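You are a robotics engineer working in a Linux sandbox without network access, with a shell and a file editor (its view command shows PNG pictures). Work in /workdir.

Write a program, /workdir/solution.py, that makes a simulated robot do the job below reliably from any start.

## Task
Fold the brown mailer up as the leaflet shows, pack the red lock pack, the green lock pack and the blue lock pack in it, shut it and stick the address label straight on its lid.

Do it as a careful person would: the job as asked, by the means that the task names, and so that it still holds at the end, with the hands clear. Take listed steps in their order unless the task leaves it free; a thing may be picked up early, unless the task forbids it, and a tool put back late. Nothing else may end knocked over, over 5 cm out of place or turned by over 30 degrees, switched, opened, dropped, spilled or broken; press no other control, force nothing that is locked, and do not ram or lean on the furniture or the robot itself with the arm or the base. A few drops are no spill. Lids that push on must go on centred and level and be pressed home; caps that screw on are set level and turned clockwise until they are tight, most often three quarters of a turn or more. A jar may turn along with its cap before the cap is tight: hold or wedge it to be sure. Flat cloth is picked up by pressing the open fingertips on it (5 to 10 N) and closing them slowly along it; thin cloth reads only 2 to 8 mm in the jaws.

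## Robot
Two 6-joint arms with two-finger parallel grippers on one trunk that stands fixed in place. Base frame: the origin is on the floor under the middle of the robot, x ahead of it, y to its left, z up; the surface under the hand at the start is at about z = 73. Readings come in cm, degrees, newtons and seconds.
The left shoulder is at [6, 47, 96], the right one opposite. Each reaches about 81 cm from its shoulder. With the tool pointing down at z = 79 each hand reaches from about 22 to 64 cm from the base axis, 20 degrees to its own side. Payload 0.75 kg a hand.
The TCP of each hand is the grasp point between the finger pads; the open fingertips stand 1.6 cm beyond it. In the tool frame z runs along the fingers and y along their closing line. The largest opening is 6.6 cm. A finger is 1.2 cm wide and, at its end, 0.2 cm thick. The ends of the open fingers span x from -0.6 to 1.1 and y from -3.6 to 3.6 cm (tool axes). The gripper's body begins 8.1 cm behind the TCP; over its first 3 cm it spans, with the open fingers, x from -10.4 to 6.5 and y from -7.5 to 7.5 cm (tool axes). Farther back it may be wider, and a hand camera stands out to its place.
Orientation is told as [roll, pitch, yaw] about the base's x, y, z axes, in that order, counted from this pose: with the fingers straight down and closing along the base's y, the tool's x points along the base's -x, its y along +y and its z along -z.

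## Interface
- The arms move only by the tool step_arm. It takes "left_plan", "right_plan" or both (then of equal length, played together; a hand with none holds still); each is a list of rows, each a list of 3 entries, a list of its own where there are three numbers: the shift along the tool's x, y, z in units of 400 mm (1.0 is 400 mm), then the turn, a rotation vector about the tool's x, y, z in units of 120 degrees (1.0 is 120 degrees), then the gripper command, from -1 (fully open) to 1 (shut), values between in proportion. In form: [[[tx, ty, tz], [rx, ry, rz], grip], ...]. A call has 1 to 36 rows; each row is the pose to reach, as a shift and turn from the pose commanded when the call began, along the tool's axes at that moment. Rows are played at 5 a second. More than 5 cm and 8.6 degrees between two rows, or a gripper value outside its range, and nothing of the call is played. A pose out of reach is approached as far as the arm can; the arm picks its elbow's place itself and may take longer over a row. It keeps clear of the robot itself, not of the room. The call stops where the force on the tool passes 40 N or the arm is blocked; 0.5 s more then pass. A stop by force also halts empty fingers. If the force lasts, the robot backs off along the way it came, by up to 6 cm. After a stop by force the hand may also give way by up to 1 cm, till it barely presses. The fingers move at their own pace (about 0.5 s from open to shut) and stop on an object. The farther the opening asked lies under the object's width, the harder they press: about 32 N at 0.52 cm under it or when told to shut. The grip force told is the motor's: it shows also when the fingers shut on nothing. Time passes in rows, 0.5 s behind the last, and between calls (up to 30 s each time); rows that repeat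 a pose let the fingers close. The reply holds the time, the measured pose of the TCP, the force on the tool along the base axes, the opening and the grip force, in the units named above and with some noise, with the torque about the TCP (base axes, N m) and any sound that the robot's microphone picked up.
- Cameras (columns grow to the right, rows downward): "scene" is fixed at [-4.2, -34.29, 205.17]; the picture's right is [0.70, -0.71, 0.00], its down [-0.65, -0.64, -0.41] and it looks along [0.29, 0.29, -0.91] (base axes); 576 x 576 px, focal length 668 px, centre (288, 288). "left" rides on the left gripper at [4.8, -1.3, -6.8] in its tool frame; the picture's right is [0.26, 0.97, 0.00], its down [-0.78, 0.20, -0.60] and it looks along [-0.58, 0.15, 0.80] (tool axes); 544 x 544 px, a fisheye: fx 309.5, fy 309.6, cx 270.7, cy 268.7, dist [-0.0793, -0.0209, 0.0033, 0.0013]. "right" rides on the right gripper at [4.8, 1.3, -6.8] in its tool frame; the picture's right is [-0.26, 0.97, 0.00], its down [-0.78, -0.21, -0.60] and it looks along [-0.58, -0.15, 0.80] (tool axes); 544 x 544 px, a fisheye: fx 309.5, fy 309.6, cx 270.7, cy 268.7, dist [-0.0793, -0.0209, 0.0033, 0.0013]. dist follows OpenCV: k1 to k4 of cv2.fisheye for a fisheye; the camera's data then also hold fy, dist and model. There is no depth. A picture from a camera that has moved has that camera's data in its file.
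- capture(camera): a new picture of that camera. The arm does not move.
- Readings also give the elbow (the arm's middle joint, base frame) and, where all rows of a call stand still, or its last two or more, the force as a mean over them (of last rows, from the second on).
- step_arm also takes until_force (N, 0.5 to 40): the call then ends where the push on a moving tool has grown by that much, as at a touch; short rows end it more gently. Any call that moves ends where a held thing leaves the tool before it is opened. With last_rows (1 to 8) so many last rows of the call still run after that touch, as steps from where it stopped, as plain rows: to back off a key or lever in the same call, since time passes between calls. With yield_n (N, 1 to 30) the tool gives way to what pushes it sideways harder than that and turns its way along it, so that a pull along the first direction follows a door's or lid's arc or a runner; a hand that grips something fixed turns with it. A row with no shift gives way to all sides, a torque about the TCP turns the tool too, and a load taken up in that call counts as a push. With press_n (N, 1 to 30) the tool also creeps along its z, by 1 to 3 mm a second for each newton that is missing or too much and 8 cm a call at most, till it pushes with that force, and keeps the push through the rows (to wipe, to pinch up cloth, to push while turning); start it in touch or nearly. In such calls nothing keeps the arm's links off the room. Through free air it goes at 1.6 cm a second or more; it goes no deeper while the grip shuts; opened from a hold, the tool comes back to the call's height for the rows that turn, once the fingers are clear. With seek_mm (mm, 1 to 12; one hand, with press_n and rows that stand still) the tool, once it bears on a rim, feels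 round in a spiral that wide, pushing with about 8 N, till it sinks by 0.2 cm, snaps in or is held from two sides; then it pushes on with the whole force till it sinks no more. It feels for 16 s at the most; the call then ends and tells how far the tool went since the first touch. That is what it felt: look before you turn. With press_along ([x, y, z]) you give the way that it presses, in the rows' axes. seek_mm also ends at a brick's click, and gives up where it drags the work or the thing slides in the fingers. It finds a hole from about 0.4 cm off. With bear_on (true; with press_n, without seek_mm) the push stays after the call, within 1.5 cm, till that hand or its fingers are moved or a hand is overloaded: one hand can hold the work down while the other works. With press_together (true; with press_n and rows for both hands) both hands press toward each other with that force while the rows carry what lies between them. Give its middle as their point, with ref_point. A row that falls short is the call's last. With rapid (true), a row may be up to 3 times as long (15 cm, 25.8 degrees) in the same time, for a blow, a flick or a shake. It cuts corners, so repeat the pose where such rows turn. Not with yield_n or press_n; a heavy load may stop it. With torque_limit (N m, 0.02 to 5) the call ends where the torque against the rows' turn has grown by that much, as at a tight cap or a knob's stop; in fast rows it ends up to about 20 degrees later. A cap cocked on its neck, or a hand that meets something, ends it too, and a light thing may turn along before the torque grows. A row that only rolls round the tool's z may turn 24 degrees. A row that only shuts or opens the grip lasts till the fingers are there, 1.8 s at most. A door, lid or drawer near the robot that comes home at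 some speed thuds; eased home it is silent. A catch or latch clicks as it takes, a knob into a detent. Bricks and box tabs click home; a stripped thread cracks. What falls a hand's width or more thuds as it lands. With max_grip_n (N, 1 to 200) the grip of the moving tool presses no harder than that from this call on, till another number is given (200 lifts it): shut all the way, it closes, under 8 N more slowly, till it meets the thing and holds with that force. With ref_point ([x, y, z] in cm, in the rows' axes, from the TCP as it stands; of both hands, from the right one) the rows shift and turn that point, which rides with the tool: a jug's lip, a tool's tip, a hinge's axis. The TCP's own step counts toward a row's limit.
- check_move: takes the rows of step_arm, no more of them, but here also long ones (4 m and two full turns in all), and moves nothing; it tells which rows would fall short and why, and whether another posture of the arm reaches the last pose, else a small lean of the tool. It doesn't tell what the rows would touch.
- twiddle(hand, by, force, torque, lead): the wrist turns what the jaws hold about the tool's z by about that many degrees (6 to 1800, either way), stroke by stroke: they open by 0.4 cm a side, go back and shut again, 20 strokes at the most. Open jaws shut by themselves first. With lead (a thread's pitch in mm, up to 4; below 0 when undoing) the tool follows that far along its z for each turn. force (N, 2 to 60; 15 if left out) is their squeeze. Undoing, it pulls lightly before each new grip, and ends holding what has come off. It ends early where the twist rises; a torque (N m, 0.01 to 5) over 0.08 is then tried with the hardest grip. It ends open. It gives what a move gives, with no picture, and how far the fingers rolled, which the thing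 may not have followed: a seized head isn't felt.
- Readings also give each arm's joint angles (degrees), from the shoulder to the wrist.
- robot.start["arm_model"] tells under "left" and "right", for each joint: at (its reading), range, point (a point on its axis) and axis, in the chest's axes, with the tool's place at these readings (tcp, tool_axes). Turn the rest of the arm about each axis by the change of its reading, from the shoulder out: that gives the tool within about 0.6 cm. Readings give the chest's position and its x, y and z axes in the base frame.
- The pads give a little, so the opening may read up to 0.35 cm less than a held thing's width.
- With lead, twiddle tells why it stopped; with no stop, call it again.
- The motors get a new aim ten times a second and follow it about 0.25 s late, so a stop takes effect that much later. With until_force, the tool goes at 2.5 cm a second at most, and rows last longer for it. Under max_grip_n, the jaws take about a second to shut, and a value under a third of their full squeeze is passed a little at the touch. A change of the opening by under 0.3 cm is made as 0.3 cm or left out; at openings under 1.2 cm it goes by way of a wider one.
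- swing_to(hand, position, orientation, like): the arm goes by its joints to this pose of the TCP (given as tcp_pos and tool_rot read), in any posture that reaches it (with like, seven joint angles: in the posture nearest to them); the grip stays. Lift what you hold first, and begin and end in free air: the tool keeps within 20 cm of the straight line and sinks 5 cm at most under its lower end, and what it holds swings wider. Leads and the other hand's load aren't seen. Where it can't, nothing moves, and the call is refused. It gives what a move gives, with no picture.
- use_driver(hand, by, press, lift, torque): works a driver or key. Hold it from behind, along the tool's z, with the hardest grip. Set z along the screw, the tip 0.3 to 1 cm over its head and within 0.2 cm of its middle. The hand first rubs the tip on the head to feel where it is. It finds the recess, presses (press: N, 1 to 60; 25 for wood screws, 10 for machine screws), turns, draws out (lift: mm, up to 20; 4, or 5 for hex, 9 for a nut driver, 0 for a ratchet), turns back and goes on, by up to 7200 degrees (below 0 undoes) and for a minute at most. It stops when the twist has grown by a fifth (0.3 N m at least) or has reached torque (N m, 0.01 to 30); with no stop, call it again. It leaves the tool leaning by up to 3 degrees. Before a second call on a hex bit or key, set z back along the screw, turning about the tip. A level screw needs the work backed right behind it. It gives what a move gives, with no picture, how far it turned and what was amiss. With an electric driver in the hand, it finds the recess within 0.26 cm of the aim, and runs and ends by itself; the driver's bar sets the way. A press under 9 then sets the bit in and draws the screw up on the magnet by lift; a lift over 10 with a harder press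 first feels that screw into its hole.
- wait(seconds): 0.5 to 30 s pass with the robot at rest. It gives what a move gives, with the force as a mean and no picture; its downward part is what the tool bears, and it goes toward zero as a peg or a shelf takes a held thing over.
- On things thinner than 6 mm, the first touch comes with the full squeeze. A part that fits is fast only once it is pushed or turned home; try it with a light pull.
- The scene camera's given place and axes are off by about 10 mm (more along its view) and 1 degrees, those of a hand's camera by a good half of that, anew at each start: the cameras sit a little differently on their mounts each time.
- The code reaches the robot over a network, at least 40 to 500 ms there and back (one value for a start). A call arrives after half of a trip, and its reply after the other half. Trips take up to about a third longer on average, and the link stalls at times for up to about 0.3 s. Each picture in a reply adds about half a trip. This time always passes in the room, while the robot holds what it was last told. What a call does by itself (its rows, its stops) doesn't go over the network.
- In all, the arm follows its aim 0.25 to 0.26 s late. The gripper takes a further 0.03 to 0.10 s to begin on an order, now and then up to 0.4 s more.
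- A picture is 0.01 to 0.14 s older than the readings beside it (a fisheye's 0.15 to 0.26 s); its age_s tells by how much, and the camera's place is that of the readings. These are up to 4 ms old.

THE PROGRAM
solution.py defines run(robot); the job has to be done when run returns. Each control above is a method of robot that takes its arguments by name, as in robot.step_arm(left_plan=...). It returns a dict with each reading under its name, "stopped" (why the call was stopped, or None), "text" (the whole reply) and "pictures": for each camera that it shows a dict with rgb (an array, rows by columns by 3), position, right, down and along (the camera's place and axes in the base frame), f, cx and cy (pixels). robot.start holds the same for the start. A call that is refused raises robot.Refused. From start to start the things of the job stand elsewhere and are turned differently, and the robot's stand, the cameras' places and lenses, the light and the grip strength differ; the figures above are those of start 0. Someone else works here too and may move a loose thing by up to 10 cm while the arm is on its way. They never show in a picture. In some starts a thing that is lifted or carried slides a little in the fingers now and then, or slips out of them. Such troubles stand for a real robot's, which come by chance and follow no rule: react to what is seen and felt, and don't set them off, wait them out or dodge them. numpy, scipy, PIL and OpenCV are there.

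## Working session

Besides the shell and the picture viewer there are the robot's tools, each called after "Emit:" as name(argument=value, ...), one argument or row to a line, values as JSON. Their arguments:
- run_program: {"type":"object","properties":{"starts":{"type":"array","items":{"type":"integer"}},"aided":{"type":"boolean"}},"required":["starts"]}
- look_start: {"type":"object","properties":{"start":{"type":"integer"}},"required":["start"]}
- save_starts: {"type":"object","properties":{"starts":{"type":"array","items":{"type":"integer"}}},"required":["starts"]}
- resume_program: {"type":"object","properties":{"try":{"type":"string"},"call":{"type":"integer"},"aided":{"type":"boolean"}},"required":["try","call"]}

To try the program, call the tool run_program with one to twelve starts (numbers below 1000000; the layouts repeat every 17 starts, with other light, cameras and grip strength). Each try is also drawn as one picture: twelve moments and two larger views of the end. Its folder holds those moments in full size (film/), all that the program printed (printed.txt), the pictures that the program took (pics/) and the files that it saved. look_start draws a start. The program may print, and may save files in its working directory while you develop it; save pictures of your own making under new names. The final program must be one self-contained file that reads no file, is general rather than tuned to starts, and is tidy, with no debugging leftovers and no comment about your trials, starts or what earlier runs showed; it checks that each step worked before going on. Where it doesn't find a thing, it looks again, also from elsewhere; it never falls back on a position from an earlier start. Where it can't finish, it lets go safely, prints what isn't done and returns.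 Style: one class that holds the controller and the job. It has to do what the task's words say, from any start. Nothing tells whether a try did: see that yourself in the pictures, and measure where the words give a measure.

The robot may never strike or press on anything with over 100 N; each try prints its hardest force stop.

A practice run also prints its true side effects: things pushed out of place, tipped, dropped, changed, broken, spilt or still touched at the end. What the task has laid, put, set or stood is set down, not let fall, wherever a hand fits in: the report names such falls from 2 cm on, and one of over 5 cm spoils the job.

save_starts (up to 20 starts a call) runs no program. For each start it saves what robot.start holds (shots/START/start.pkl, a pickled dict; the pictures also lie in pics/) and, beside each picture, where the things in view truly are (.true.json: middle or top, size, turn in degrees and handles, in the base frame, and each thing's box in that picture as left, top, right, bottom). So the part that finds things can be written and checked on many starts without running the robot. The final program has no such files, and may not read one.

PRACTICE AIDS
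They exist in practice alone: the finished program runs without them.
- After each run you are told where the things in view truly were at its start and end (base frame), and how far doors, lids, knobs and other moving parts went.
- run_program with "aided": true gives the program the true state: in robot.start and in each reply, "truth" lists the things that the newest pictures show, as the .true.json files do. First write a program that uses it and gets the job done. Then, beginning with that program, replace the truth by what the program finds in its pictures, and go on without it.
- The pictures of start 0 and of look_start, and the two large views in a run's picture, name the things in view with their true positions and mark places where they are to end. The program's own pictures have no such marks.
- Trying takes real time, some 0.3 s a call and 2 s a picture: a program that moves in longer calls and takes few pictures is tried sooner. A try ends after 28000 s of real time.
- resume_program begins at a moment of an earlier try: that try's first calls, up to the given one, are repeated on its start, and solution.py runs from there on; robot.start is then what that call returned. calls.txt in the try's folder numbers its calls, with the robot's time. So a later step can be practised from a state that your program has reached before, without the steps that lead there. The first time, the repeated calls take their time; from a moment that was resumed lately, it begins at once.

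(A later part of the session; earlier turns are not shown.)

Emit:
run_program(
  starts=[1,3,7,8,11,14,15,19,22,23,26,29],
  aided=true,
)

```text
start 1: the program ran to its end; ended at 720 s after 320 calls; force stops 1, the hardest at 41 N; side effects: none; picture: runs/095_start1/film.png
truly, at the start (base frame, cm): brown mailer middle [25.8, 3.1, 73.1], turned -69.0 degrees; red lock pack middle [43.1, 15.8, 74.3], turned -174.0 degrees; brown mailer inside top [26.2, 3.2, 73.3], turned -69.0 degrees; green lock pack middle [31.3, 27.7, 74.0], turned -151.0 degrees; blue lock pack middle [52.3, 27.6, 74.0], turned 166.0 degrees; address label middle [26.6, -35.8, 80.5], turned -93.0 degrees; brown mailer right outer wall middle [30.4, -8.5, 73.1], turned to -0.0 degrees (shut 90.0, open 0.0); brown mailer right wall top middle [31.7, -11.8, 73.1], turned to -0.0 degrees (shut 90.0, open 0.0); brown mailer right front ear middle [21.8, -11.0, 73.1], turned to -0.0 degrees (shut 90.0, open 0.0); brown mailer right inner wall middle [32.9, -15.0, 73.1], turned to -0.0 degrees (shut 90.0, open 0.0); brown mailer right back ear middle [38.4, -4.5, 73.1], turned to 0.0 degrees (shut 90.0, open 0.0); brown mailer front wall middle [17.4, -0.2, 73.1], turned to 0.0 degrees (shut 90.0, open 0.0); brown mailer left lid wing middle [38.8, 19.5, 73.1], turned to 0.0 degrees (shut 90.0, open 0.0); brown mailer back wall middle [34.3, 6.4, 73.1], turned to -0.0 degrees (shut 90.0, open 0.0); brown mailer tuck flap middle [50.5, 12.7, 73.1], turned to 0.0 degrees (shut 90.0, open 0.0); brown mailer lid middle [42.5, 9.6, 73.1], turned to -0.0 degrees (shut 90.0, open 0.0)
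truly, at the end (base frame, cm): brown mailer middle [39.6, 1.2, 73.1], turned -89.0 degrees; red lock pack middle [57.2, 19.6, 74.0], turned 0.0 degrees; brown mailer inside top [40.0, 1.2, 73.3], turned -89.0 degrees; green lock pack middle [56.8, 19.9, 76.0], turned 0.0 degrees; blue lock pack middle [56.8, 28.0, 74.0], turned -180.0 degrees; address label middle [26.6, -35.8, 80.5], turned -93.0 degrees; brown mailer left lid wing middle [48.7, 11.7, 84.5], turned to 11.3 degrees (shut 90.0, open 0.0); brown mailer right lid wing middle [49.3, -9.3, 84.2], turned to 0.1 degrees (shut 90.0, open 0.0); brown mailer left inner wall middle [39.4, 19.6, 75.5], turned to 37.7 degrees (shut 90.0, open 0.0); brown mailer left back ear middle [43.1, 11.1, 76.3], turned to 70.5 degrees (shut 90.0, open 0.0); brown mailer right inner wall middle [39.8, -18.1, 74.0], turned to 14.5 degrees (shut 90.0, open 0.0); brown mailer right back ear middle [47.6, -9.6, 76.0], turned to -44.9 degrees (shut 90.0, open 0.0); brown mailer left front ear middle [36.3, 10.4, 76.1], turned to 82.8 degrees (shut 90.0, open 0.0); brown mailer left wall top middle [39.4, 17.1, 73.3], turned to 8.1 degrees (shut 90.0, open 0.0); brown mailer right front ear middle [33.3, -10.5, 76.2], turned to -11.8 degrees (shut 90.0, open 0.0); brown mailer right wall top middle [39.7, -14.8, 73.2], turned to 0.9 degrees (shut 90.0, open 0.0)
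truly, parts that move: brown mailer right outer wall turns from 90 (shut) to 0 (open) degrees: -0 at the start, -0.4 to 2.4 on the way, 0.2 at the end; brown mailer right wall top turns from 90 (shut) to 0 (open) degrees: -0 at the start, -0.7 to 2.9 on the way, 0.9 at the end; brown mailer right front ear turns from 90 (shut) to 0 (open) degrees: -0 at the start, -58.1 to 1.9 on the way, -11.8 at the end; brown mailer right inner wall turns from 90 (shut) to 0 (open) degrees: -0 at the start, -0.1 to 43 on the way, 14.5 at the end; brown mailer right back ear turns from 90 (shut) to 0 (open) degrees: 0 at the start, -48.1 to 0.1 on the way, -44.9 at the end; brown mailer front wall turns from 90 (shut) to 0 (open) degrees: 0 at the start, 0 to 154.8 on the way, 91.7 at the end; brown mailer left lid wing turns from 90 (shut) to 0 (open) degrees: 0 at the start, 0 to 40.7 on the way, 11.3 at the end; brown mailer back wall turns from 90 (shut) to 0 (open) degrees: -0 at the start, -0.1 to 111.5 on the way, 86.1 at the end

start 3: the program ran to its end; ended at 360 s after 150 calls; force stops 0; side effects: order box lid is still touched; order box right inner is still touched; order box left dust is still touched; picture: runs/095_start3/film.png
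truly, at the start (base frame, cm): brown mailer middle [27.2, -11.1, 73.1], turned -68.0 degrees; red lock pack middle [32.1, 10.9, 74.0], turned -111.0 degrees; brown mailer inside top [27.6, -11.0, 73.3], turned -68.0 degrees; green lock pack middle [29.3, 20.9, 74.0], turned -160.0 degrees; blue lock pack middle [56.6, 13.8, 74.0], turned 39.0 degrees; address label middle [27.4, -43.7, 80.5], turned -74.0 degrees; brown mailer right back ear middle [39.9, -18.5, 73.1], turned to 0.0 degrees (shut 90.0, open 0.0); brown mailer right outer wall middle [32.0, -22.7, 73.1], turned to -0.0 degrees (shut 90.0, open 0.0); brown mailer right wall top middle [33.3, -25.9, 73.1], turned to 0.0 degrees (shut 90.0, open 0.0); brown mailer right lid wing middle [47.9, -14.0, 73.1], turned to 0.0 degrees (shut 90.0, open 0.0); brown mailer right inner wall middle [34.6, -29.1, 73.1], turned to 0.0 degrees (shut 90.0, open 0.0); brown mailer back wall middle [35.6, -7.7, 73.1], turned to -0.0 degrees (shut 90.0, open 0.0); brown mailer lid middle [43.8, -4.3, 73.1], turned to -0.0 degrees (shut 90.0, open 0.0); brown mailer right front ear middle [23.4, -25.3, 73.1], turned to -0.0 degrees (shut 90.0, open 0.0); brown mailer left lid wing middle [39.8, 5.5, 73.1], turned to 0.0 degrees (shut 90.0, open 0.0); brown mailer left back ear middle [31.0, 3.0, 73.1], turned to 0.0 degrees (shut 90.0, open 0.0)
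truly, at the end (base frame, cm): brown mailer middle [37.8, 1.9, 73.2], turned -93.0 degrees; red lock pack middle [57.0, 13.5, 76.0], turned -140.0 degrees; brown mailer inside top [38.2, 1.9, 73.3], turned -93.0 degrees; green lock pack middle [58.4, 6.7, 74.0], turned 104.0 degrees; blue lock pack middle [56.8, 13.7, 74.0], turned 39.0 degrees; address label middle [27.4, -43.7, 80.5], turned -74.0 degrees; brown mailer right inner wall middle [36.9, -17.5, 73.1], turned to 0.3 degrees (shut 90.0, open 0.0); brown mailer left lid wing middle [43.1, 12.2, 85.2], turned to 10.2 degrees (shut 90.0, open 0.0); brown mailer right wall top middle [37.1, -14.1, 73.1], turned to -0.3 degrees (shut 90.0, open 0.0); brown mailer lid middle [43.1, 1.7, 85.1], turned to -10.5 degrees (shut 90.0, open 0.0); brown mailer right outer wall middle [37.3, -10.6, 73.2], turned to -0.1 degrees (shut 90.0, open 0.0); brown mailer tuck flap middle [43.4, 1.6, 93.6], turned to 0.3 degrees (shut 90.0, open 0.0); brown mailer right back ear middle [43.6, -9.9, 76.3], turned to -18.7 degrees (shut 90.0, open 0.0); brown mailer left back ear middle [44.7, 13.1, 76.3], turned to -18.7 degrees (shut 90.0, open 0.0); brown mailer right front ear middle [30.4, -9.2, 76.2], turned to -22.4 degrees (shut 90.0, open 0.0); brown mailer back wall middle [43.3, 1.7, 76.3], turned to 98.2 degrees (shut 90.0, open 0.0)
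truly, parts that move: brown mailer right back ear turns from 90 (shut) to 0 (open) degrees: 0 at the start, -38 to 0 on the way, -18.7 at the end; brown mailer right outer wall turns from 90 (shut) to 0 (open) degrees: -0 at the start, -0.1 to 2.3 on the way, -0.1 at the end; brown mailer right wall top turns from 90 (shut) to 0 (open) degrees: 0 at the start, -0.4 to 2.7 on the way, -0.3 at the end; brown mailer right lid wing turns from 90 (shut) to 0 (open) degrees: 0 at the start, 0 to 0.1 on the way, 0.1 at the end; brown mailer right inner wall turns from 90 (shut) to 0 (open) degrees: 0 at the start, 0 to 1.9 on the way, 0.3 at the end; brown mailer back wall turns from 90 (shut) to 0 (open) degrees: -0 at the start, -0.1 to 110.6 on the way, 98.2 at the end; brown mailer lid turns from 90 (shut) to 0 (open) degrees: -0 at the start, -49.7 to 6.7 on the way, -10.5 at the end; brown mailer right front ear turns from 90 (shut) to 0 (open) degrees: -0 at the start, -44 to 1.9 on the way, -22.4 at the end

start 7: the program ran to its end; ended at 696 s after 330 calls; force stops 8, the hardest at 51 N; side effects: lock pack blue on the floor; lock pack blue was dropped, not set down; picture: runs/095_start7/film.png
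truly, at the start (base frame, cm): brown mailer middle [30.5, -5.2, 73.1], turned -53.0 degrees; red lock pack middle [28.2, 18.0, 74.0], turned -102.0 degrees; brown mailer inside top [30.8, -4.9, 73.3], turned -53.0 degrees; green lock pack middle [46.4, 23.3, 74.0], turned -79.0 degrees; blue lock pack middle [50.7, 10.7, 74.3], turned -58.0 degrees; address label middle [43.7, -37.4, 80.5], turned -71.0 degrees; brown mailer right wall top middle [40.1, -17.9, 73.1], turned to 0.0 degrees (shut 90.0, open 0.0); brown mailer right outer wall middle [38.0, -15.2, 73.1], turned to -0.0 degrees (shut 90.0, open 0.0); brown mailer right inner wall middle [42.2, -20.7, 73.1], turned to 0.0 degrees (shut 90.0, open 0.0); brown mailer right front ear middle [30.4, -19.8, 73.1], turned to -0.0 degrees (shut 90.0, open 0.0); brown mailer right back ear middle [44.6, -9.1, 73.1], turned to -0.0 degrees (shut 90.0, open 0.0); brown mailer left back ear middle [30.7, 9.5, 73.1], turned to 0.0 degrees (shut 90.0, open 0.0); brown mailer left lid wing middle [38.6, 14.1, 73.1], turned to 0.0 degrees (shut 90.0, open 0.0); brown mailer front wall middle [23.3, -10.6, 73.1], turned to 0.0 degrees (shut 90.0, open 0.0); label feeder middle [47.3, -36.2, 76.7], turned -71.0 degrees; brown mailer back wall middle [37.8, 0.3, 73.1], turned to -0.0 degrees (shut 90.0, open 0.0)
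truly, at the end (base frame, cm): brown mailer middle [39.4, 1.2, 73.1], turned -96.0 degrees; red lock pack middle [55.7, 21.0, 76.0], turned 0.0 degrees; brown mailer inside top [39.8, 1.1, 73.3], turned -96.0 degrees; green lock pack middle [55.7, 21.1, 74.0], turned 0.0 degrees; blue lock pack middle [54.8, 60.4, 1.0], turned -16.0 degrees; address label middle [43.7, -37.4, 80.5], turned -71.0 degrees; brown mailer right lid wing middle [47.5, -10.2, 84.5], turned to 0.1 degrees (shut 90.0, open 0.0); brown mailer left lid wing middle [48.9, 10.7, 84.8], turned to 17.3 degrees (shut 90.0, open 0.0); brown mailer left inner wall middle [40.5, 12.3, 80.7], turned to 70.1 degrees (shut 90.0, open 0.0); brown mailer left wall top middle [40.8, 14.5, 78.4], turned to 18.7 degrees (shut 90.0, open 0.0); brown mailer right back ear middle [45.5, -10.8, 76.1], turned to -27.3 degrees (shut 90.0, open 0.0); brown mailer left outer wall middle [40.5, 12.4, 75.6], turned to 50.8 degrees (shut 90.0, open 0.0); brown mailer left back ear middle [43.8, 10.0, 76.3], turned to 84.3 degrees (shut 90.0, open 0.0); brown mailer right inner wall middle [37.5, -18.1, 73.9], turned to 13.8 degrees (shut 90.0, open 0.0); brown mailer left front ear middle [37.1, 10.6, 76.2], turned to 86.9 degrees (shut 90.0, open 0.0); brown mailer tuck flap middle [52.7, -0.2, 91.8], turned to 0.2 degrees (shut 90.0, open 0.0)
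truly, parts that move: brown mailer right wall top turns from 90 (shut) to 0 (open) degrees: 0 at the start, -0.4 to 3.2 on the way, 0.7 at the end; brown mailer right outer wall turns from 90 (shut) to 0 (open) degrees: -0 at the start, -0.2 to 2.4 on the way, 0.1 at the end; brown mailer right inner wall turns from 90 (shut) to 0 (open) degrees: 0 at the start, 0 to 42.4 on the way, 13.8 at the end; brown mailer right front ear turns from 90 (shut) to 0 (open) degrees: -0 at the start, -50.1 to 1.7 on the way, -7.2 at the end; brown mailer right back ear turns from 90 (shut) to 0 (open) degrees: -0 at the start, -50.7 to 0.1 on the way, -27.3 at the end; brown mailer left back ear turns from 90 (shut) to 0 (open) degrees: 0 at the start, -50.7 to 147.6 on the way, 84.3 at the end; brown mailer left lid wing turns from 90 (shut) to 0 (open) degrees: 0 at the start, 0 to 41.9 on the way, 17.3 at the end; brown mailer front wall turns from 90 (shut) to 0 (open) degrees: 0 at the start, 0 to 152.5 on the way, 90.1 at the end

start 8: the program ran to its end; ended at 40 s after 33 calls; force stops 0; side effects: none; picture: runs/095_start8/film.png
truly, at the start (base frame, cm): brown mailer middle [29.6, -7.0, 73.1], turned -91.0 degrees; red lock pack middle [31.5, 23.4, 74.0], turned -171.0 degrees; brown mailer inside top [30.0, -7.0, 73.3], turned -91.0 degrees; green lock pack middle [64.4, 24.0, 74.0], turned 76.0 degrees; blue lock pack middle [48.1, 14.5, 74.0], turned -61.0 degrees; address label middle [43.5, -35.4, 80.5], turned -68.0 degrees; brown mailer front wall middle [20.6, -6.8, 73.1], turned to 0.0 degrees (shut 90.0, open 0.0); brown mailer back wall middle [38.6, -7.1, 73.1], turned to -0.0 degrees (shut 90.0, open 0.0); brown mailer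 right outer wall middle [29.4, -19.5, 73.1], turned to -0.0 degrees (shut 90.0, open 0.0); brown mailer left inner wall middle [29.9, 12.5, 73.1], turned to 0.0 degrees (shut 90.0, open 0.0); brown mailer left wall top middle [29.8, 9.0, 73.1], turned to 0.0 degrees (shut 90.0, open 0.0); brown mailer right front ear middle [20.5, -18.4, 73.1], turned to -0.0 degrees (shut 90.0, open 0.0); brown mailer left outer wall middle [29.8, 5.5, 73.1], turned to -0.0 degrees (shut 90.0, open 0.0); brown mailer left front ear middle [20.8, 4.8, 73.1], turned to -0.0 degrees (shut 90.0, open 0.0); brown mailer right wall top middle [29.3, -22.9, 73.1], turned to 0.0 degrees (shut 90.0, open 0.0); brown mailer right back ear middle [38.3, -18.7, 73.1], turned to 0.0 degrees (shut 90.0, open 0.0)
truly, at the end (base frame, cm): brown mailer middle [29.6, -7.0, 73.1], turned -91.0 degrees; red lock pack middle [31.5, 23.4, 74.0], turned -171.0 degrees; brown mailer inside top [30.0, -7.0, 73.3], turned -91.0 degrees; green lock pack middle [64.4, 24.0, 74.0], turned 76.0 degrees; blue lock pack middle [48.1, 14.5, 74.0], turned -61.0 degrees; address label middle [43.5, -35.4, 80.5], turned -68.0 degrees; brown mailer right outer wall middle [29.4, -19.5, 73.1], turned to -0.0 degrees (shut 90.0, open 0.0); brown mailer right wall top middle [29.3, -22.9, 73.1], turned to 0.0 degrees (shut 90.0, open 0.0); brown mailer right back ear middle [38.3, -18.7, 73.1], turned to 0.0 degrees (shut 90.0, open 0.0); brown mailer left inner wall middle [29.9, 12.5, 73.1], turned to 0.0 degrees (shut 90.0, open 0.0); brown mailer right inner wall middle [29.3, -26.4, 73.1], turned to 0.0 degrees (shut 90.0, open 0.0); brown mailer left wall top middle [29.8, 9.0, 73.1], turned to 0.0 degrees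 (shut 90.0, open 0.0); brown mailer right front ear middle [20.5, -18.4, 73.1], turned to -0.0 degrees (shut 90.0, open 0.0); brown mailer back wall middle [38.6, -7.1, 73.1], turned to -0.0 degrees (shut 90.0, open 0.0); brown mailer left outer wall middle [29.8, 5.5, 73.1], turned to -0.0 degrees (shut 90.0, open 0.0); brown mailer right lid wing middle [47.4, -17.8, 73.1], turned to 0.0 degrees (shut 90.0, open 0.0)
truly, parts that move: brown mailer front wall turns from 90 (shut) to 0 (open) degrees: 0 at the start, 0 to 0 on the way, 0 at the end; brown mailer back wall turns from 90 (shut) to 0 (open) degrees: -0 at the start, -0 to -0 on the way, -0 at the end; brown mailer right outer wall turns from 90 (shut) to 0 (open) degrees: -0 at the start, -0 to -0 on the way, -0 at the end; brown mailer left inner wall turns from 90 (shut) to 0 (open) degrees: 0 at the start, 0 to 0 on the way, 0 at the end; brown mailer left wall top turns from 90 (shut) to 0 (open) degrees: 0 at the start, 0 to 0 on the way, 0 at the end; brown mailer right front ear turns from 90 (shut) to 0 (open) degrees: -0 at the start, -0 to -0 on the way, -0 at the end; brown mailer left outer wall turns from 90 (shut) to 0 (open) degrees: -0 at the start, -0 to -0 on the way, -0 at the end; brown mailer left front ear turns from 90 (shut) to 0 (open) degrees: -0 at the start, -0 to -0 on the way, -0 at the end

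start 11: the program ran to its end; ended at 222 s after 103 calls; force stops 0; side effects: none; picture: runs/095_start11/film.png
truly, at the start (base frame, cm): brown mailer middle [26.7, 9.0, 73.2], turned -104.0 degrees; red lock pack middle [53.2, 19.1, 74.2], turned 119.0 degrees; brown mailer inside top [27.1, 8.9, 73.3], turned -104.0 degrees; green lock pack middle [26.2, 32.0, 74.2], turned 172.0 degrees; blue lock pack middle [58.5, 31.7, 74.0], turned -86.0 degrees; address label middle [35.4, -33.2, 80.5], turned -85.0 degrees; brown mailer right outer wall middle [23.7, -3.1, 73.1], turned to -0.0 degrees (shut 90.0, open 0.0); brown mailer right back ear middle [32.6, -4.4, 73.2], turned to -0.0 degrees (shut 90.0, open 0.0); brown mailer right wall top middle [22.8, -6.5, 73.1], turned to 0.0 degrees (shut 90.0, open 0.0); brown mailer back wall middle [35.5, 6.8, 73.2], turned to -0.0 degrees (shut 90.0, open 0.0); brown mailer left inner wall middle [31.4, 27.9, 73.1], turned to 0.0 degrees (shut 90.0, open 0.0); brown mailer right inner wall middle [22.0, -9.8, 73.1], turned to 0.0 degrees (shut 90.0, open 0.0); brown mailer right front ear middle [15.2, -0.1, 73.1], turned to 0.0 degrees (shut 90.0, open 0.0); brown mailer right lid wing middle [41.6, -5.5, 73.1], turned to 0.0 degrees (shut 90.0, open 0.0); brown mailer front wall middle [18.0, 11.2, 73.1], turned to 0.0 degrees (shut 90.0, open 0.0); brown mailer left wall top middle [30.6, 24.5, 73.1], turned to -0.0 degrees (shut 90.0, open 0.0)
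truly, at the end (base frame, cm): brown mailer middle [37.0, 1.6, 73.1], turned -89.0 degrees; red lock pack middle [55.8, 24.1, 74.0], turned -180.0 degrees; brown mailer inside top [37.4, 1.6, 73.3], turned -89.0 degrees; green lock pack middle [53.1, 16.2, 74.0], turned 163.0 degrees; blue lock pack middle [58.5, 31.7, 74.0], turned -86.0 degrees; address label middle [35.4, -33.2, 80.5], turned -85.0 degrees; brown mailer front wall middle [28.1, 1.6, 73.8], turned to 12.3 degrees (shut 90.0, open 0.0); brown mailer right front ear middle [28.3, -10.1, 73.8], turned to 0.9 degrees (shut 90.0, open 0.0); brown mailer right outer wall middle [37.2, -10.9, 73.2], turned to 0.5 degrees (shut 90.0, open 0.0); brown mailer right wall top middle [37.2, -14.4, 73.2], turned to -0.3 degrees (shut 90.0, open 0.0); brown mailer left front ear middle [28.1, 13.2, 73.8], turned to 0.0 degrees (shut 90.0, open 0.0); brown mailer back wall middle [45.6, 1.7, 74.9], turned to 33.2 degrees (shut 90.0, open 0.0); brown mailer right inner wall middle [37.2, -17.8, 73.2], turned to 0.2 degrees (shut 90.0, open 0.0); brown mailer right back ear middle [45.6, -9.9, 74.8], turned to 0.1 degrees (shut 90.0, open 0.0); brown mailer left outer wall middle [36.9, 14.1, 73.2], turned to 0.3 degrees (shut 90.0, open 0.0); brown mailer left lid wing middle [52.6, 12.2, 80.4], turned to 18.2 degrees (shut 90.0, open 0.0)
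truly, parts that move: brown mailer right outer wall turns from 90 (shut) to 0 (open) degrees: -0 at the start, -0.1 to 2.4 on the way, 0.5 at the end; brown mailer right back ear turns from 90 (shut) to 0 (open) degrees: -0 at the start, -2 to 0.1 on the way, 0.1 at the end; brown mailer right wall top turns from 90 (shut) to 0 (open) degrees: 0 at the start, -0.4 to 3 on the way, -0.3 at the end; brown mailer back wall turns from 90 (shut) to 0 (open) degrees: -0 at the start, -0.1 to 33.5 on the way, 33.2 at the end; brown mailer left inner wall turns from 90 (shut) to 0 (open) degrees: 0 at the start, -0.1 to 0.2 on the way, 0.1 at the end; brown mailer right inner wall turns from 90 (shut) to 0 (open) degrees: 0 at the start, 0 to 2.2 on the way, 0.2 at the end; brown mailer right front ear turns from 90 (shut) to 0 (open) degrees: 0 at the start, 0 to 1.8 on the way, 0.9 at the end; brown mailer right lid wing turns from 90 (shut) to 0 (open) degrees: 0 at the start, 0 to 0.1 on the way, 0.1 at the end

start 14: the program ran to its end; ended at 747 s after 315 calls; force stops 8, the hardest at 51 N; side effects: none; picture: runs/095_start14/film.png
truly, at the start (base frame, cm): brown mailer middle [25.6, -6.1, 73.1], turned -99.0 degrees; red lock pack middle [46.1, 10.2, 74.0], turned -59.0 degrees; brown mailer inside top [26.0, -6.2, 73.3], turned -99.0 degrees; green lock pack middle [41.0, 20.6, 74.0], turned 20.0 degrees; blue lock pack middle [57.6, 19.9, 74.0], turned 50.0 degrees; address label middle [30.1, -41.3, 80.5], turned -86.0 degrees; brown mailer right back ear middle [32.6, -19.0, 73.1], turned to 0.0 degrees (shut 90.0, open 0.0); brown mailer left inner wall middle [28.7, 13.0, 73.1], turned to 0.0 degrees (shut 90.0, open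 0.0); brown mailer left wall top middle [28.1, 9.6, 73.1], turned to 0.0 degrees (shut 90.0, open 0.0); brown mailer right outer wall middle [23.6, -18.5, 73.1], turned to -0.0 degrees (shut 90.0, open 0.0); brown mailer right wall top middle [23.1, -21.9, 73.1], turned to 0.0 degrees (shut 90.0, open 0.0); brown mailer left outer wall middle [27.6, 6.2, 73.1], turned to -0.0 degrees (shut 90.0, open 0.0); brown mailer back wall middle [34.6, -7.6, 73.1], turned to -0.0 degrees (shut 90.0, open 0.0); brown mailer right inner wall middle [22.5, -25.3, 73.1], turned to 0.0 degrees (shut 90.0, open 0.0); brown mailer left back ear middle [36.2, 3.9, 73.1], turned to 0.0 degrees (shut 90.0, open 0.0); brown mailer right lid wing middle [41.7, -19.4, 73.1], turned to 0.0 degrees (shut 90.0, open 0.0)
truly, at the end (base frame, cm): brown mailer middle [40.0, 1.4, 73.1], turned -92.0 degrees; red lock pack middle [60.7, 14.1, 76.0], turned -123.0 degrees; brown mailer inside top [40.4, 1.4, 73.3], turned -92.0 degrees; green lock pack middle [59.6, 13.4, 78.0], turned 63.0 degrees; blue lock pack middle [61.0, 14.8, 74.0], turned 51.0 degrees; address label middle [30.1, -41.3, 80.5], turned -86.0 degrees; brown mailer left lid wing middle [49.5, 11.6, 84.5], turned to 7.9 degrees (shut 90.0, open 0.0); brown mailer right lid wing middle [49.0, -9.5, 84.3], turned to 0.1 degrees (shut 90.0, open 0.0); brown mailer left inner wall middle [40.4, 12.9, 80.9], turned to 64.6 degrees (shut 90.0, open 0.0); brown mailer left wall top middle [40.5, 14.9, 78.3], turned to 18.9 degrees (shut 90.0, open 0.0); brown mailer left outer wall middle [40.4, 12.8, 75.6], turned to 50.0 degrees (shut 90.0, open 0.0); brown mailer left back ear middle [43.8, 10.5, 76.3], turned to 84.4 degrees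 (shut 90.0, open 0.0); brown mailer right inner wall middle [39.3, -17.9, 74.1], turned to 17.0 degrees (shut 90.0, open 0.0); brown mailer left front ear middle [37.0, 10.7, 76.2], turned to 86.4 degrees (shut 90.0, open 0.0); brown mailer right back ear middle [47.5, -9.7, 76.1], turned to -44.9 degrees (shut 90.0, open 0.0); brown mailer right wall top middle [39.4, -14.6, 73.2], turned to 0.6 degrees (shut 90.0, open 0.0)
truly, parts that move: brown mailer right back ear turns from 90 (shut) to 0 (open) degrees: 0 at the start, -55.9 to 0.2 on the way, -44.9 at the end; brown mailer left inner wall turns from 90 (shut) to 0 (open) degrees: 0 at the start, 0 to 112.7 on the way, 64.6 at the end; brown mailer left wall top turns from 90 (shut) to 0 (open) degrees: 0 at the start, -1.4 to 76.5 on the way, 18.9 at the end; brown mailer right outer wall turns from 90 (shut) to 0 (open) degrees: -0 at the start, -0.5 to 2.3 on the way, 0 at the end; brown mailer right wall top turns from 90 (shut) to 0 (open) degrees: 0 at the start, -0.6 to 2.7 on the way, 0.6 at the end; brown mailer left outer wall turns from 90 (shut) to 0 (open) degrees: -0 at the start, -0.2 to 90.4 on the way, 50 at the end; brown mailer back wall turns from 90 (shut) to 0 (open) degrees: -0 at the start, -0.1 to 104.1 on the way, 87.2 at the end; brown mailer right inner wall turns from 90 (shut) to 0 (open) degrees: 0 at the start, 0 to 42.6 on the way, 17 at the end

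start 15: the program ran to its end; ended at 127 s after 63 calls; force stops 0; side effects: none; picture: runs/095_start15/film.png
truly, at the start (base frame, cm): brown mailer middle [31.3, -6.9, 73.1], turned -68.0 degrees; red lock pack middle [26.6, 17.4, 74.2], turned 4.0 degrees; brown mailer inside top [31.7, -6.7, 73.3], turned -68.0 degrees; green lock pack middle [45.6, 18.6, 74.0], turned 179.0 degrees; blue lock pack middle [56.3, 17.9, 74.0], turned 160.0 degrees; address label middle [40.1, -35.3, 80.5], turned -99.0 degrees; brown mailer left lid wing middle [44.1, 9.6, 73.1], turned to 0.0 degrees (shut 90.0, open 0.0); brown mailer left back ear middle [35.3, 7.2, 73.1], turned to 0.0 degrees (shut 90.0, open 0.0); brown mailer left wall top middle [25.4, 8.0, 73.1], turned to -0.0 degrees (shut 90.0, open 0.0); brown mailer left outer wall middle [26.7, 4.7, 73.1], turned to -0.0 degrees (shut 90.0, open 0.0); brown mailer left inner wall middle [24.1, 11.1, 73.1], turned to 0.0 degrees (shut 90.0, open 0.0); brown mailer lid middle [48.0, -0.3, 73.1], turned to -0.0 degrees (shut 90.0, open 0.0); brown mailer back wall middle [39.7, -3.5, 73.1], turned to 0.0 degrees (shut 90.0, open 0.0); brown mailer tuck flap middle [55.9, 2.9, 73.1], turned to -0.0 degrees (shut 90.0, open 0.0); brown mailer right outer wall middle [35.9, -18.5, 73.1], turned to 0.0 degrees (shut 90.0, open 0.0); brown mailer right front ear middle [27.3, -21.0, 73.2], turned to -0.0 degrees (shut 90.0, open 0.0)
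truly, at the end (base frame, cm): brown mailer middle [33.0, -7.5, 73.2], turned -76.0 degrees; red lock pack middle [33.0, 17.1, 74.2], turned -7.0 degrees; brown mailer inside top [33.4, -7.4, 73.3], turned -76.0 degrees; green lock pack middle [56.1, 17.8, 76.0], turned 163.0 degrees; blue lock pack middle [56.3, 17.9, 74.0], turned 160.0 degrees; address label middle [40.1, -35.3, 80.5], turned -99.0 degrees; brown mailer right outer wall middle [36.0, -19.7, 73.2], turned to 0.0 degrees (shut 90.0, open 0.0); brown mailer right wall top middle [36.8, -23.0, 73.2], turned to -0.0 degrees (shut 90.0, open 0.0); brown mailer right front ear middle [27.1, -20.9, 73.2], turned to -0.0 degrees (shut 90.0, open 0.0); brown mailer right inner wall middle [37.6, -26.4, 73.2], turned to -0.0 degrees (shut 90.0, open 0.0); brown mailer left inner wall middle [28.4, 11.3, 73.2], turned to 0.1 degrees (shut 90.0, open 0.0); brown mailer left wall top middle [29.2, 8.0, 73.2], turned to -0.1 degrees (shut 90.0, open 0.0); brown mailer right back ear middle [44.4, -16.7, 73.2], turned to 0.0 degrees (shut 90.0, open 0.0); brown mailer front wall middle [24.2, -9.7, 73.2], turned to -0.0 degrees (shut 90.0, open 0.0); brown mailer left back ear middle [38.9, 5.9, 73.2], turned to 0.0 degrees (shut 90.0, open 0.0); brown mailer left outer wall middle [30.0, 4.6, 73.2], turned to 0.0 degrees (shut 90.0, open 0.0)
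truly, parts that move: brown mailer left lid wing turns from 90 (shut) to 0 (open) degrees: 0 at the start, 0 to 0 on the way, 0 at the end; brown mailer left back ear turns from 90 (shut) to 0 (open) degrees: 0 at the start, 0 to 0 on the way, 0 at the end; brown mailer left wall top turns from 90 (shut) to 0 (open) degrees: -0 at the start, -0.3 to -0 on the way, -0.1 at the end; brown mailer left outer wall turns from 90 (shut) to 0 (open) degrees: -0 at the start, -0 to -0 on the way, 0 at the end; brown mailer left inner wall turns from 90 (shut) to 0 (open) degrees: 0 at the start, 0 to 0.1 on the way, 0.1 at the end; brown mailer lid turns from 90 (shut) to 0 (open) degrees: -0 at the start, -0 to -0 on the way, -0 at the end; brown mailer back wall turns from 90 (shut) to 0 (open) degrees: 0 at the start, 0 to 0.6 on the way, 0 at the end; brown mailer tuck flap turns from 90 (shut) to 0 (open) degrees: -0 at the start, -0 to -0 on the way, -0 at the end

start 19: the program ran to its end; ended at 892 s after 421 calls; force stops 1, the hardest at 40 N; side effects: none; picture: runs/095_start19/film.png
truly, at the start (base frame, cm): brown mailer middle [23.6, -4.7, 73.1], turned -92.0 degrees; red lock pack middle [39.2, 19.4, 74.0], turned 15.0 degrees; brown mailer inside top [24.0, -4.7, 73.3], turned -92.0 degrees; green lock pack middle [52.0, 22.0, 74.0], turned -85.0 degrees; blue lock pack middle [35.9, 28.6, 74.0], turned 105.0 degrees; address label middle [46.4, -33.5, 80.5], turned -112.0 degrees; brown mailer left back ear middle [33.0, 6.6, 73.1], turned to 0.0 degrees (shut 90.0, open 0.0); brown mailer left inner wall middle [24.4, 14.7, 73.1], turned to 0.0 degrees (shut 90.0, open 0.0); brown mailer left wall top middle [24.2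, 11.3, 73.1], turned to 0.0 degrees (shut 90.0, open 0.0); brown mailer right back ear middle [32.1, -16.6, 73.1], turned to 0.0 degrees (shut 90.0, open 0.0); brown mailer left outer wall middle [24.1, 7.8, 73.1], turned to -0.0 degrees (shut 90.0, open 0.0); brown mailer back wall middle [32.7, -5.0, 73.1], turned to -0.0 degrees (shut 90.0, open 0.0); brown mailer right lid wing middle [41.2, -15.9, 73.1], turned to 0.0 degrees (shut 90.0, open 0.0); brown mailer left lid wing middle [42.0, 5.2, 73.1], turned to 0.0 degrees (shut 90.0, open 0.0); brown mailer right outer wall middle [23.1, -17.1, 73.1], turned to -0.0 degrees (shut 90.0, open 0.0); brown mailer lid middle [41.5, -5.4, 73.1], turned to -0.0 degrees (shut 90.0, open 0.0)
truly, at the end (base frame, cm): brown mailer middle [31.0, 1.0, 73.1], turned -88.0 degrees; address label middle [46.4, -33.5, 80.5], turned -112.0 degrees; brown mailer left wall top middle [30.7, 10.0, 79.5], turned to 80.7 degrees (shut 90.0, open 0.0); brown mailer right wall top middle [31.3, -8.0, 79.5], turned to 80.8 degrees (shut 90.0, open 0.0); brown mailer left outer wall middle [30.7, 10.4, 76.3], turned to 89.6 degrees (shut 90.0, open 0.0); brown mailer left lid wing middle [30.8, 9.3, 76.9], turned to 89.1 degrees (shut 90.0, open 0.0); brown mailer left inner wall middle [30.7, 9.7, 76.5], turned to 98.6 degrees (shut 90.0, open 0.0); brown mailer right outer wall middle [31.4, -8.3, 76.3], turned to 89.6 degrees (shut 90.0, open 0.0); brown mailer right inner wall middle [31.3, -7.6, 76.5], turned to 98.5 degrees (shut 90.0, open 0.0); brown mailer right lid wing middle [31.4, -6.6, 76.9], turned to 103.1 degrees (shut 90.0, open 0.0); brown mailer lid middle [31.1, 1.0, 79.2], turned to 91.4 degrees (shut 90.0,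 open 0.0); brown mailer back wall middle [36.9, 1.2, 76.3], turned to 90.9 degrees (shut 90.0, open 0.0); brown mailer tuck flap middle [25.4, 0.8, 76.2], turned to 88.2 degrees (shut 90.0, open 0.0); brown mailer front wall middle [25.1, 0.8, 76.3], turned to 89.5 degrees (shut 90.0, open 0.0); label feeder middle [49.9, -34.9, 76.7], turned -112.0 degrees; yellow bell end middle [30.3, -50.6, 74.4], turned -89.0 degrees
truly, parts that move: brown mailer left back ear turns from 90 (shut) to 0 (open) degrees: 0 at the start, -63.9 to 147.9 on the way, 89.5 at the end; brown mailer left inner wall turns from 90 (shut) to 0 (open) degrees: 0 at the start, 0 to 109.7 on the way, 98.6 at the end; brown mailer left wall top turns from 90 (shut) to 0 (open) degrees: 0 at the start, -0.5 to 96.4 on the way, 80.7 at the end; brown mailer right back ear turns from 90 (shut) to 0 (open) degrees: 0 at the start, -60.8 to 138.4 on the way, 89.5 at the end; brown mailer left outer wall turns from 90 (shut) to 0 (open) degrees: -0 at the start, -0.4 to 90.4 on the way, 89.6 at the end; brown mailer back wall turns from 90 (shut) to 0 (open) degrees: -0 at the start, -0.1 to 111.2 on the way, 90.9 at the end; brown mailer right lid wing turns from 90 (shut) to 0 (open) degrees: 0 at the start, 0 to 172 on the way, 103.1 at the end; brown mailer left lid wing turns from 90 (shut) to 0 (open) degrees: 0 at the start, 0 to 172 on the way, 89.1 at the end

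start 22: the program ran to its end; ended at 1079 s after 541 calls; force stops 0; side effects: none; picture: runs/095_start22/film.png
truly, at the start (base frame, cm): brown mailer middle [25.8, 4.2, 73.1], turned -72.0 degrees; red lock pack middle [28.0, 29.5, 74.0], turned -87.0 degrees; brown mailer inside top [26.2, 4.4, 73.3], turned -72.0 degrees; green lock pack middle [39.0, 31.0, 74.0], turned 113.0 degrees; blue lock pack middle [47.7, 21.5, 74.2], turned 121.0 degrees; address label middle [33.9, -33.8, 80.5], turned -81.0 degrees; brown mailer right outer wall middle [29.7, -7.6, 73.1], turned to -0.0 degrees (shut 90.0, open 0.0); brown mailer right wall top middle [30.8, -10.9, 73.1], turned to -0.0 degrees (shut 90.0, open 0.0); brown mailer right front ear middle [21.0, -9.6, 73.1], turned to -0.0 degrees (shut 90.0, open 0.0); brown mailer right inner wall middle [31.9, -14.2, 73.1], turned to -0.0 degrees (shut 90.0, open 0.0); brown mailer right back ear middle [37.9, -4.0, 73.2], turned to -0.0 degrees (shut 90.0, open 0.0); brown mailer front wall middle [17.2, 1.4, 73.1], turned to 0.0 degrees (shut 90.0, open 0.0); brown mailer back wall middle [34.4, 7.1, 73.1], turned to -0.0 degrees (shut 90.0, open 0.0); brown mailer right lid wing middle [46.2, -0.1, 73.1], turned to 0.0 degrees (shut 90.0, open 0.0); brown mailer lid middle [42.8, 9.9, 73.1], turned to -0.0 degrees (shut 90.0, open 0.0); brown mailer left outer wall middle [21.9, 16.1, 73.1], turned to 0.0 degrees (shut 90.0, open 0.0)
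truly, at the end (base frame, cm): address label middle [39.6, -3.1, 79.4], turned -85.0 degrees; brown mailer right wall top middle [40.4, -9.8, 79.5], turned to 80.2 degrees (shut 90.0, open 0.0); brown mailer left wall top middle [38.7, 8.2, 79.5], turned to 80.7 degrees (shut 90.0, open 0.0); brown mailer right outer wall middle [40.4, -10.1, 76.3], turned to 89.6 degrees (shut 90.0, open 0.0); brown mailer right lid wing middle [40.4, -8.4, 76.9], turned to 102.8 degrees (shut 90.0, open 0.0); brown mailer right inner wall middle [40.4, -9.4, 76.5], turned to 99.0 degrees (shut 90.0, open 0.0); brown mailer left outer wall middle [38.6, 8.5, 76.3], turned to 89.6 degrees (shut 90.0, open 0.0); brown mailer left lid wing middle [38.8, 7.4, 76.9], turned to 89.1 degrees (shut 90.0, open 0.0); brown mailer left inner wall middle [38.7, 7.8, 76.5], turned to 98.5 degrees (shut 90.0, open 0.0); brown mailer lid middle [39.6, -0.8, 79.2], turned to 91.4 degrees (shut 90.0, open 0.0); label feeder middle [37.6, -33.2, 76.7], turned -81.0 degrees; brown mailer back wall middle [45.4, -0.2, 76.3], turned to 90.9 degrees (shut 90.0, open 0.0); brown mailer front wall middle [33.6, -1.4, 76.3], turned to 89.4 degrees (shut 90.0, open 0.0); mailer leaflet middle [70.6, -1.8, 86.9], turned -88.0 degrees; yellow buckle middle [41.9, -45.6, 74.0], turned -7.0 degrees; red twin lock middle [47.7, -45.6, 74.7], turned -52.0 degrees
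truly, parts that move: brown mailer right outer wall turns from 90 (shut) to 0 (open) degrees: -0 at the start, -2.3 to 90.4 on the way, 89.6 at the end; brown mailer right wall top turns from 90 (shut) to 0 (open) degrees: -0 at the start, -0.5 to 97.9 on the way, 80.2 at the end; brown mailer right front ear turns from 90 (shut) to 0 (open) degrees: -0 at the start, -63.3 to 153.6 on the way, 89.5 at the end; brown mailer right inner wall turns from 90 (shut) to 0 (open) degrees: -0 at the start, -0.1 to 109.7 on the way, 99 at the end; brown mailer right back ear turns from 90 (shut) to 0 (open) degrees: -0 at the start, -64.6 to 140.7 on the way, 89.5 at the end; brown mailer front wall turns from 90 (shut) to 0 (open) degrees: 0 at the start, 0 to 156.4 on the way, 89.4 at the end; brown mailer back wall turns from 90 (shut) to 0 (open) degrees: -0 at the start, -0.1 to 110.8 on the way, 90.9 at the end; brown mailer right lid wing turns from 90 (shut) to 0 (open) degrees: 0 at the start, 0 to 172 on the way, 102.8 at the end

start 23: the program ran to its end; ended at 554 s after 272 calls; force stops 8, the hardest at 50 N; side effects: none; picture: runs/095_start23/film.png
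truly, at the start (base frame, cm): brown mailer middle [27.4, -3.2, 73.1], turned -96.0 degrees; red lock pack middle [33.2, 27.2, 74.0], turned -103.0 degrees; brown mailer inside top [27.8, -3.2, 73.3], turned -96.0 degrees; green lock pack middle [59.7, 28.5, 74.0], turned 35.0 degrees; blue lock pack middle [52.0, 14.5, 74.0], turned 54.0 degrees; address label middle [33.4, -31.8, 80.5], turned -90.0 degrees; brown mailer right back ear middle [35.2, -15.6, 73.1], turned to 0.0 degrees (shut 90.0, open 0.0); brown mailer back wall middle [36.4, -4.1, 73.1], turned to -0.0 degrees (shut 90.0, open 0.0); brown mailer right outer wall middle [26.2, -15.7, 73.1], turned to -0.0 degrees (shut 90.0, open 0.0); brown mailer left inner wall middle [29.3, 16.1, 73.1], turned to 0.0 degrees (shut 90.0, open 0.0); brown mailer right lid wing middle [44.3, -15.4, 73.1], turned to 0.0 degrees (shut 90.0, open 0.0); brown mailer right wall top middle [25.9, -19.1, 73.1], turned to 0.0 degrees (shut 90.0, open 0.0); brown mailer lid middle [45.3, -4.9, 73.1], turned to -0.0 degrees (shut 90.0, open 0.0); brown mailer left wall top middle [28.9, 12.7, 73.1], turned to 0.0 degrees (shut 90.0, open 0.0); brown mailer right inner wall middle [25.5, -22.5, 73.1], turned to 0.0 degrees (shut 90.0, open 0.0); brown mailer left back ear middle [37.4, 7.5, 73.1], turned to 0.0 degrees (shut 90.0, open 0.0)
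truly, at the end (base frame, cm): brown mailer middle [38.9, 2.8, 73.1], turned -98.0 degrees; red lock pack middle [56.9, 15.8, 74.0], turned 1.0 degrees; brown mailer inside top [39.3, 2.7, 73.3], turned -98.0 degrees; green lock pack middle [59.7, 28.5, 74.0], turned 35.0 degrees; blue lock pack middle [53.7, 23.7, 74.0], turned 0.0 degrees; address label middle [33.4, -31.8, 80.5], turned -90.0 degrees; brown mailer right lid wing middle [47.2, -9.0, 84.3], turned to 0.0 degrees (shut 90.0, open 0.0); brown mailer left lid wing middle [49.5, 11.9, 84.6], turned to 13.8 degrees (shut 90.0, open 0.0); brown mailer left inner wall middle [40.9, 18.0, 78.4], turned to 71.8 degrees (shut 90.0, open 0.0); brown mailer left wall top middle [41.0, 18.3, 75.1], turned to 12.4 degrees (shut 90.0, open 0.0); brown mailer left back ear middle [43.8, 11.7, 76.4], turned to 78.4 degrees (shut 90.0, open 0.0); brown mailer left front ear middle [36.7, 12.6, 76.3], turned to 80.2 degrees (shut 90.0, open 0.0); brown mailer right back ear middle [44.9, -9.4, 76.0], turned to -32.4 degrees (shut 90.0, open 0.0); brown mailer left outer wall middle [40.5, 15.0, 74.1], turned to 16.8 degrees (shut 90.0, open 0.0); brown mailer right inner wall middle [36.3, -16.4, 73.9], turned to 14.0 degrees (shut 90.0, open 0.0); brown mailer tuck flap middle [53.2, 0.8, 91.3], turned to 0.2 degrees (shut 90.0, open 0.0)
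truly, parts that move: brown mailer right back ear turns from 90 (shut) to 0 (open) degrees: 0 at the start, -58.9 to 0.1 on the way, -32.4 at the end; brown mailer back wall turns from 90 (shut) to 0 (open) degrees: -0 at the start, -0.1 to 88.7 on the way, 84 at the end; brown mailer right outer wall turns from 90 (shut) to 0 (open) degrees: -0 at the start, -0.2 to 2.4 on the way, 0.1 at the end; brown mailer left inner wall turns from 90 (shut) to 0 (open) degrees: 0 at the start, 0 to 131.4 on the way, 71.8 at the end; brown mailer right lid wing turns from 90 (shut) to 0 (open) degrees: 0 at the start, 0 to 0.1 on the way, 0 at the end; brown mailer right wall top turns from 90 (shut) to 0 (open) degrees: 0 at the start, -1.4 to 3.1 on the way, 0.6 at the end; brown mailer lid turns from 90 (shut) to 0 (open) degrees: -0 at the start, -54.9 to 6.2 on the way, -27.5 at the end; brown mailer left wall top turns from 90 (shut) to 0 (open) degrees: 0 at the start, -11.9 to 90.6 on the way, 12.4 at the end

start 26: the program ran to its end; ended at 676 s after 324 calls; force stops 11, the hardest at 48 N; side effects: none; picture: runs/095_start26/film.png
truly, at the start (base frame, cm): brown mailer middle [30.3, 0.8, 73.2], turned -68.0 degrees; red lock pack middle [32.4, 25.9, 74.0], turned 6.0 degrees; brown mailer inside top [30.6, 1.0, 73.3], turned -68.0 degrees; green lock pack middle [50.2, 15.8, 74.3], turned -3.0 degrees; blue lock pack middle [57.0, 16.5, 74.2], turned 172.0 degrees; address label middle [33.4, -36.6, 80.5], turned -97.0 degrees; brown mailer left back ear middle [34.1, 15.0, 73.2], turned to 0.0 degrees (shut 90.0, open 0.0); brown mailer left lid wing middle [42.9, 17.4, 73.1], turned to 0.0 degrees (shut 90.0, open 0.0);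 brown mailer left outer wall middle [25.5, 12.4, 73.2], turned to 0.0 degrees (shut 90.0, open 0.0); brown mailer back wall middle [38.7, 4.3, 73.2], turned to 0.0 degrees (shut 90.0, open 0.0); brown mailer lid middle [46.9, 7.7, 73.1], turned to -0.0 degrees (shut 90.0, open 0.0); brown mailer left wall top middle [24.2, 15.6, 73.2], turned to -0.0 degrees (shut 90.0, open 0.0); brown mailer left inner wall middle [22.9, 18.8, 73.2], turned to -0.0 degrees (shut 90.0, open 0.0); brown mailer tuck flap middle [54.8, 10.9, 73.1], turned to -0.0 degrees (shut 90.0, open 0.0); brown mailer right wall top middle [36.3, -13.9, 73.2], turned to -0.0 degrees (shut 90.0, open 0.0); brown mailer right outer wall middle [35.0, -10.7, 73.2], turned to -0.0 degrees (shut 90.0, open 0.0)
truly, at the end (base frame, cm): brown mailer middle [38.2, -6.9, 73.2], turned -92.0 degrees; red lock pack middle [58.2, 18.3, 78.0], turned 4.0 degrees; brown mailer inside top [38.6, -6.9, 73.3], turned -92.0 degrees; green lock pack middle [57.4, 19.1, 76.0], turned 0.0 degrees; blue lock pack middle [57.1, 19.9, 74.0], turned -178.0 degrees; address label middle [33.4, -36.6, 80.5], turned -97.0 degrees; brown mailer right lid wing middle [48.0, -17.9, 84.1], turned to 0.1 degrees (shut 90.0, open 0.0); brown mailer tuck flap middle [53.4, -7.5, 90.9], turned to 0.2 degrees (shut 90.0, open 0.0); brown mailer lid middle [48.4, -7.3, 84.0], turned to -28.0 degrees (shut 90.0, open 0.0); brown mailer right back ear middle [45.5, -18.4, 75.9], turned to -32.8 degrees (shut 90.0, open 0.0); brown mailer left inner wall middle [38.9, 7.9, 79.4], turned to 50.1 degrees (shut 90.0, open 0.0); brown mailer left lid wing middle [48.4, 3.1, 84.4], turned to 15.3 degrees (shut 90.0, open 0.0); brown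 mailer back wall middle [44.6, -7.2, 76.3], turned to 81.9 degrees (shut 90.0, open 0.0); brown mailer right front ear middle [30.6, -18.2, 75.9], turned to -8.9 degrees (shut 90.0, open 0.0); brown mailer left wall top middle [38.9, 8.3, 76.1], turned to 26.4 degrees (shut 90.0, open 0.0); brown mailer right outer wall middle [37.7, -19.4, 73.2], turned to 0.1 degrees (shut 90.0, open 0.0)
truly, parts that move: brown mailer left back ear turns from 90 (shut) to 0 (open) degrees: 0 at the start, -65 to 138.6 on the way, 77.7 at the end; brown mailer left lid wing turns from 90 (shut) to 0 (open) degrees: 0 at the start, 0 to 43.7 on the way, 15.3 at the end; brown mailer left outer wall turns from 90 (shut) to 0 (open) degrees: 0 at the start, -0.2 to 90.5 on the way, 25.3 at the end; brown mailer back wall turns from 90 (shut) to 0 (open) degrees: 0 at the start, -0.1 to 144.7 on the way, 81.9 at the end; brown mailer lid turns from 90 (shut) to 0 (open) degrees: -0 at the start, -56 to 7 on the way, -28 at the end; brown mailer left wall top turns from 90 (shut) to 0 (open) degrees: -0 at the start, -1.5 to 56.9 on the way, 26.4 at the end; brown mailer left inner wall turns from 90 (shut) to 0 (open) degrees: -0 at the start, -0 to 122.5 on the way, 50.1 at the end; brown mailer tuck flap turns from 90 (shut) to 0 (open) degrees: -0 at the start, -0.2 to 0.2 on the way, 0.2 at the end

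start 29: the program ran to its end; ended at 844 s after 396 calls; force stops 0; side effects: none; picture: runs/095_start29/film.png
truly, at the start (base frame, cm): brown mailer middle [31.1, -2.3, 73.1], turned -107.0 degrees; red lock pack middle [29.9, 26.5, 74.0], turned 97.0 degrees; brown mailer inside top [31.4, -2.4, 73.3], turned -107.0 degrees; green lock pack middle [40.9, 25.3, 74.0], turned 15.0 degrees; blue lock pack middle [52.4, 18.4, 74.0], turned 173.0 degrees; address label middle [33.5, -37.1, 80.5], turned -91.0 degrees; brown mailer right back ear middle [36.2, -16.0, 73.1], turned to 0.0 degrees (shut 90.0, open 0.0); brown mailer right outer wall middle [27.4, -14.3, 73.1], turned to -0.0 degrees (shut 90.0, open 0.0); brown mailer back wall middle [39.7, -5.0, 73.1], turned to -0.0 degrees (shut 90.0, open 0.0); brown mailer left inner wall middle [36.7, 16.3, 73.1], turned to 0.0 degrees (shut 90.0, open 0.0); brown mailer right wall top middle [26.4, -17.6, 73.1], turned to 0.0 degrees (shut 90.0, open 0.0); brown mailer left wall top middle [35.7, 13.0, 73.1], turned to 0.0 degrees (shut 90.0, open 0.0); brown mailer right inner wall middle [25.4, -20.9, 73.1], turned to 0.0 degrees (shut 90.0, open 0.0); brown mailer right lid wing middle [45.2, -17.6, 73.1], turned to 0.0 degrees (shut 90.0, open 0.0); brown mailer left outer wall middle [34.7, 9.6, 73.1], turned to -0.0 degrees (shut 90.0, open 0.0); brown mailer right front ear middle [19.1, -10.8, 73.1], turned to -0.0 degrees (shut 90.0, open 0.0)
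truly, at the end (base frame, cm): address label middle [33.5, -37.1, 80.5], turned -91.0 degrees; brown mailer left wall top middle [31.1, 11.3, 79.5], turned to 80.7 degrees (shut 90.0, open 0.0); brown mailer right wall top middle [30.7, -6.7, 79.5], turned to 80.5 degrees (shut 90.0, open 0.0); brown mailer left lid wing middle [31.1, 10.5, 76.9], turned to 89.1 degrees (shut 90.0, open 0.0); brown mailer left outer wall middle [31.1, 11.6, 76.3], turned to 89.6 degrees (shut 90.0, open 0.0); brown mailer left inner wall middle [31.1, 10.9, 76.5], turned to 98.6 degrees (shut 90.0, open 0.0); brown mailer right outer wall middle [30.7, -7.1, 76.3], turned to 89.6 degrees (shut 90.0, open 0.0); brown mailer right inner wall middle [30.7, -6.4, 76.5], turned to 98.8 degrees (shut 90.0, open 0.0); brown mailer right lid wing middle [30.8, -5.4, 76.9], turned to 103.1 degrees (shut 90.0, open 0.0); brown mailer lid middle [31.0, 2.3, 79.2], turned to 91.3 degrees (shut 90.0, open 0.0); brown mailer back wall middle [36.7, 2.2, 76.3], turned to 91.0 degrees (shut 90.0, open 0.0); brown mailer front wall middle [25.0, 2.4, 76.3], turned to 89.4 degrees (shut 90.0, open 0.0); label feeder middle [37.3, -37.1, 76.7], turned -91.0 degrees; mailer leaflet middle [69.7, -6.9, 86.9], turned -92.0 degrees; red twin lock middle [47.7, -50.6, 74.7], turned -52.0 degrees; black trim tray middle [39.0, -53.2, 73.5], turned -90.0 degrees
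truly, parts that move: brown mailer right back ear turns from 90 (shut) to 0 (open) degrees: 0 at the start, -68.7 to 143.8 on the way, 89.5 at the end; brown mailer right outer wall turns from 90 (shut) to 0 (open) degrees: -0 at the start, -0.2 to 90.4 on the way, 89.6 at the end; brown mailer back wall turns from 90 (shut) to 0 (open) degrees: -0 at the start, -0.1 to 112.1 on the way, 91 at the end; brown mailer left inner wall turns from 90 (shut) to 0 (open) degrees: 0 at the start, 0 to 110 on the way, 98.6 at the end; brown mailer right wall top turns from 90 (shut) to 0 (open) degrees: 0 at the start, -0.4 to 98.7 on the way, 80.5 at the end; brown mailer left wall top turns from 90 (shut) to 0 (open) degrees: 0 at the start, -0.7 to 96.7 on the way, 80.7 at the end; brown mailer right inner wall turns from 90 (shut) to 0 (open) degrees: 0 at the start, 0 to 110.5 on the way, 98.8 at the end; brown mailer right lid wing turns from 90 (shut) to 0 (open) degrees: 0 at the start, 0 to 172 on the way, 103.1 at the end
```

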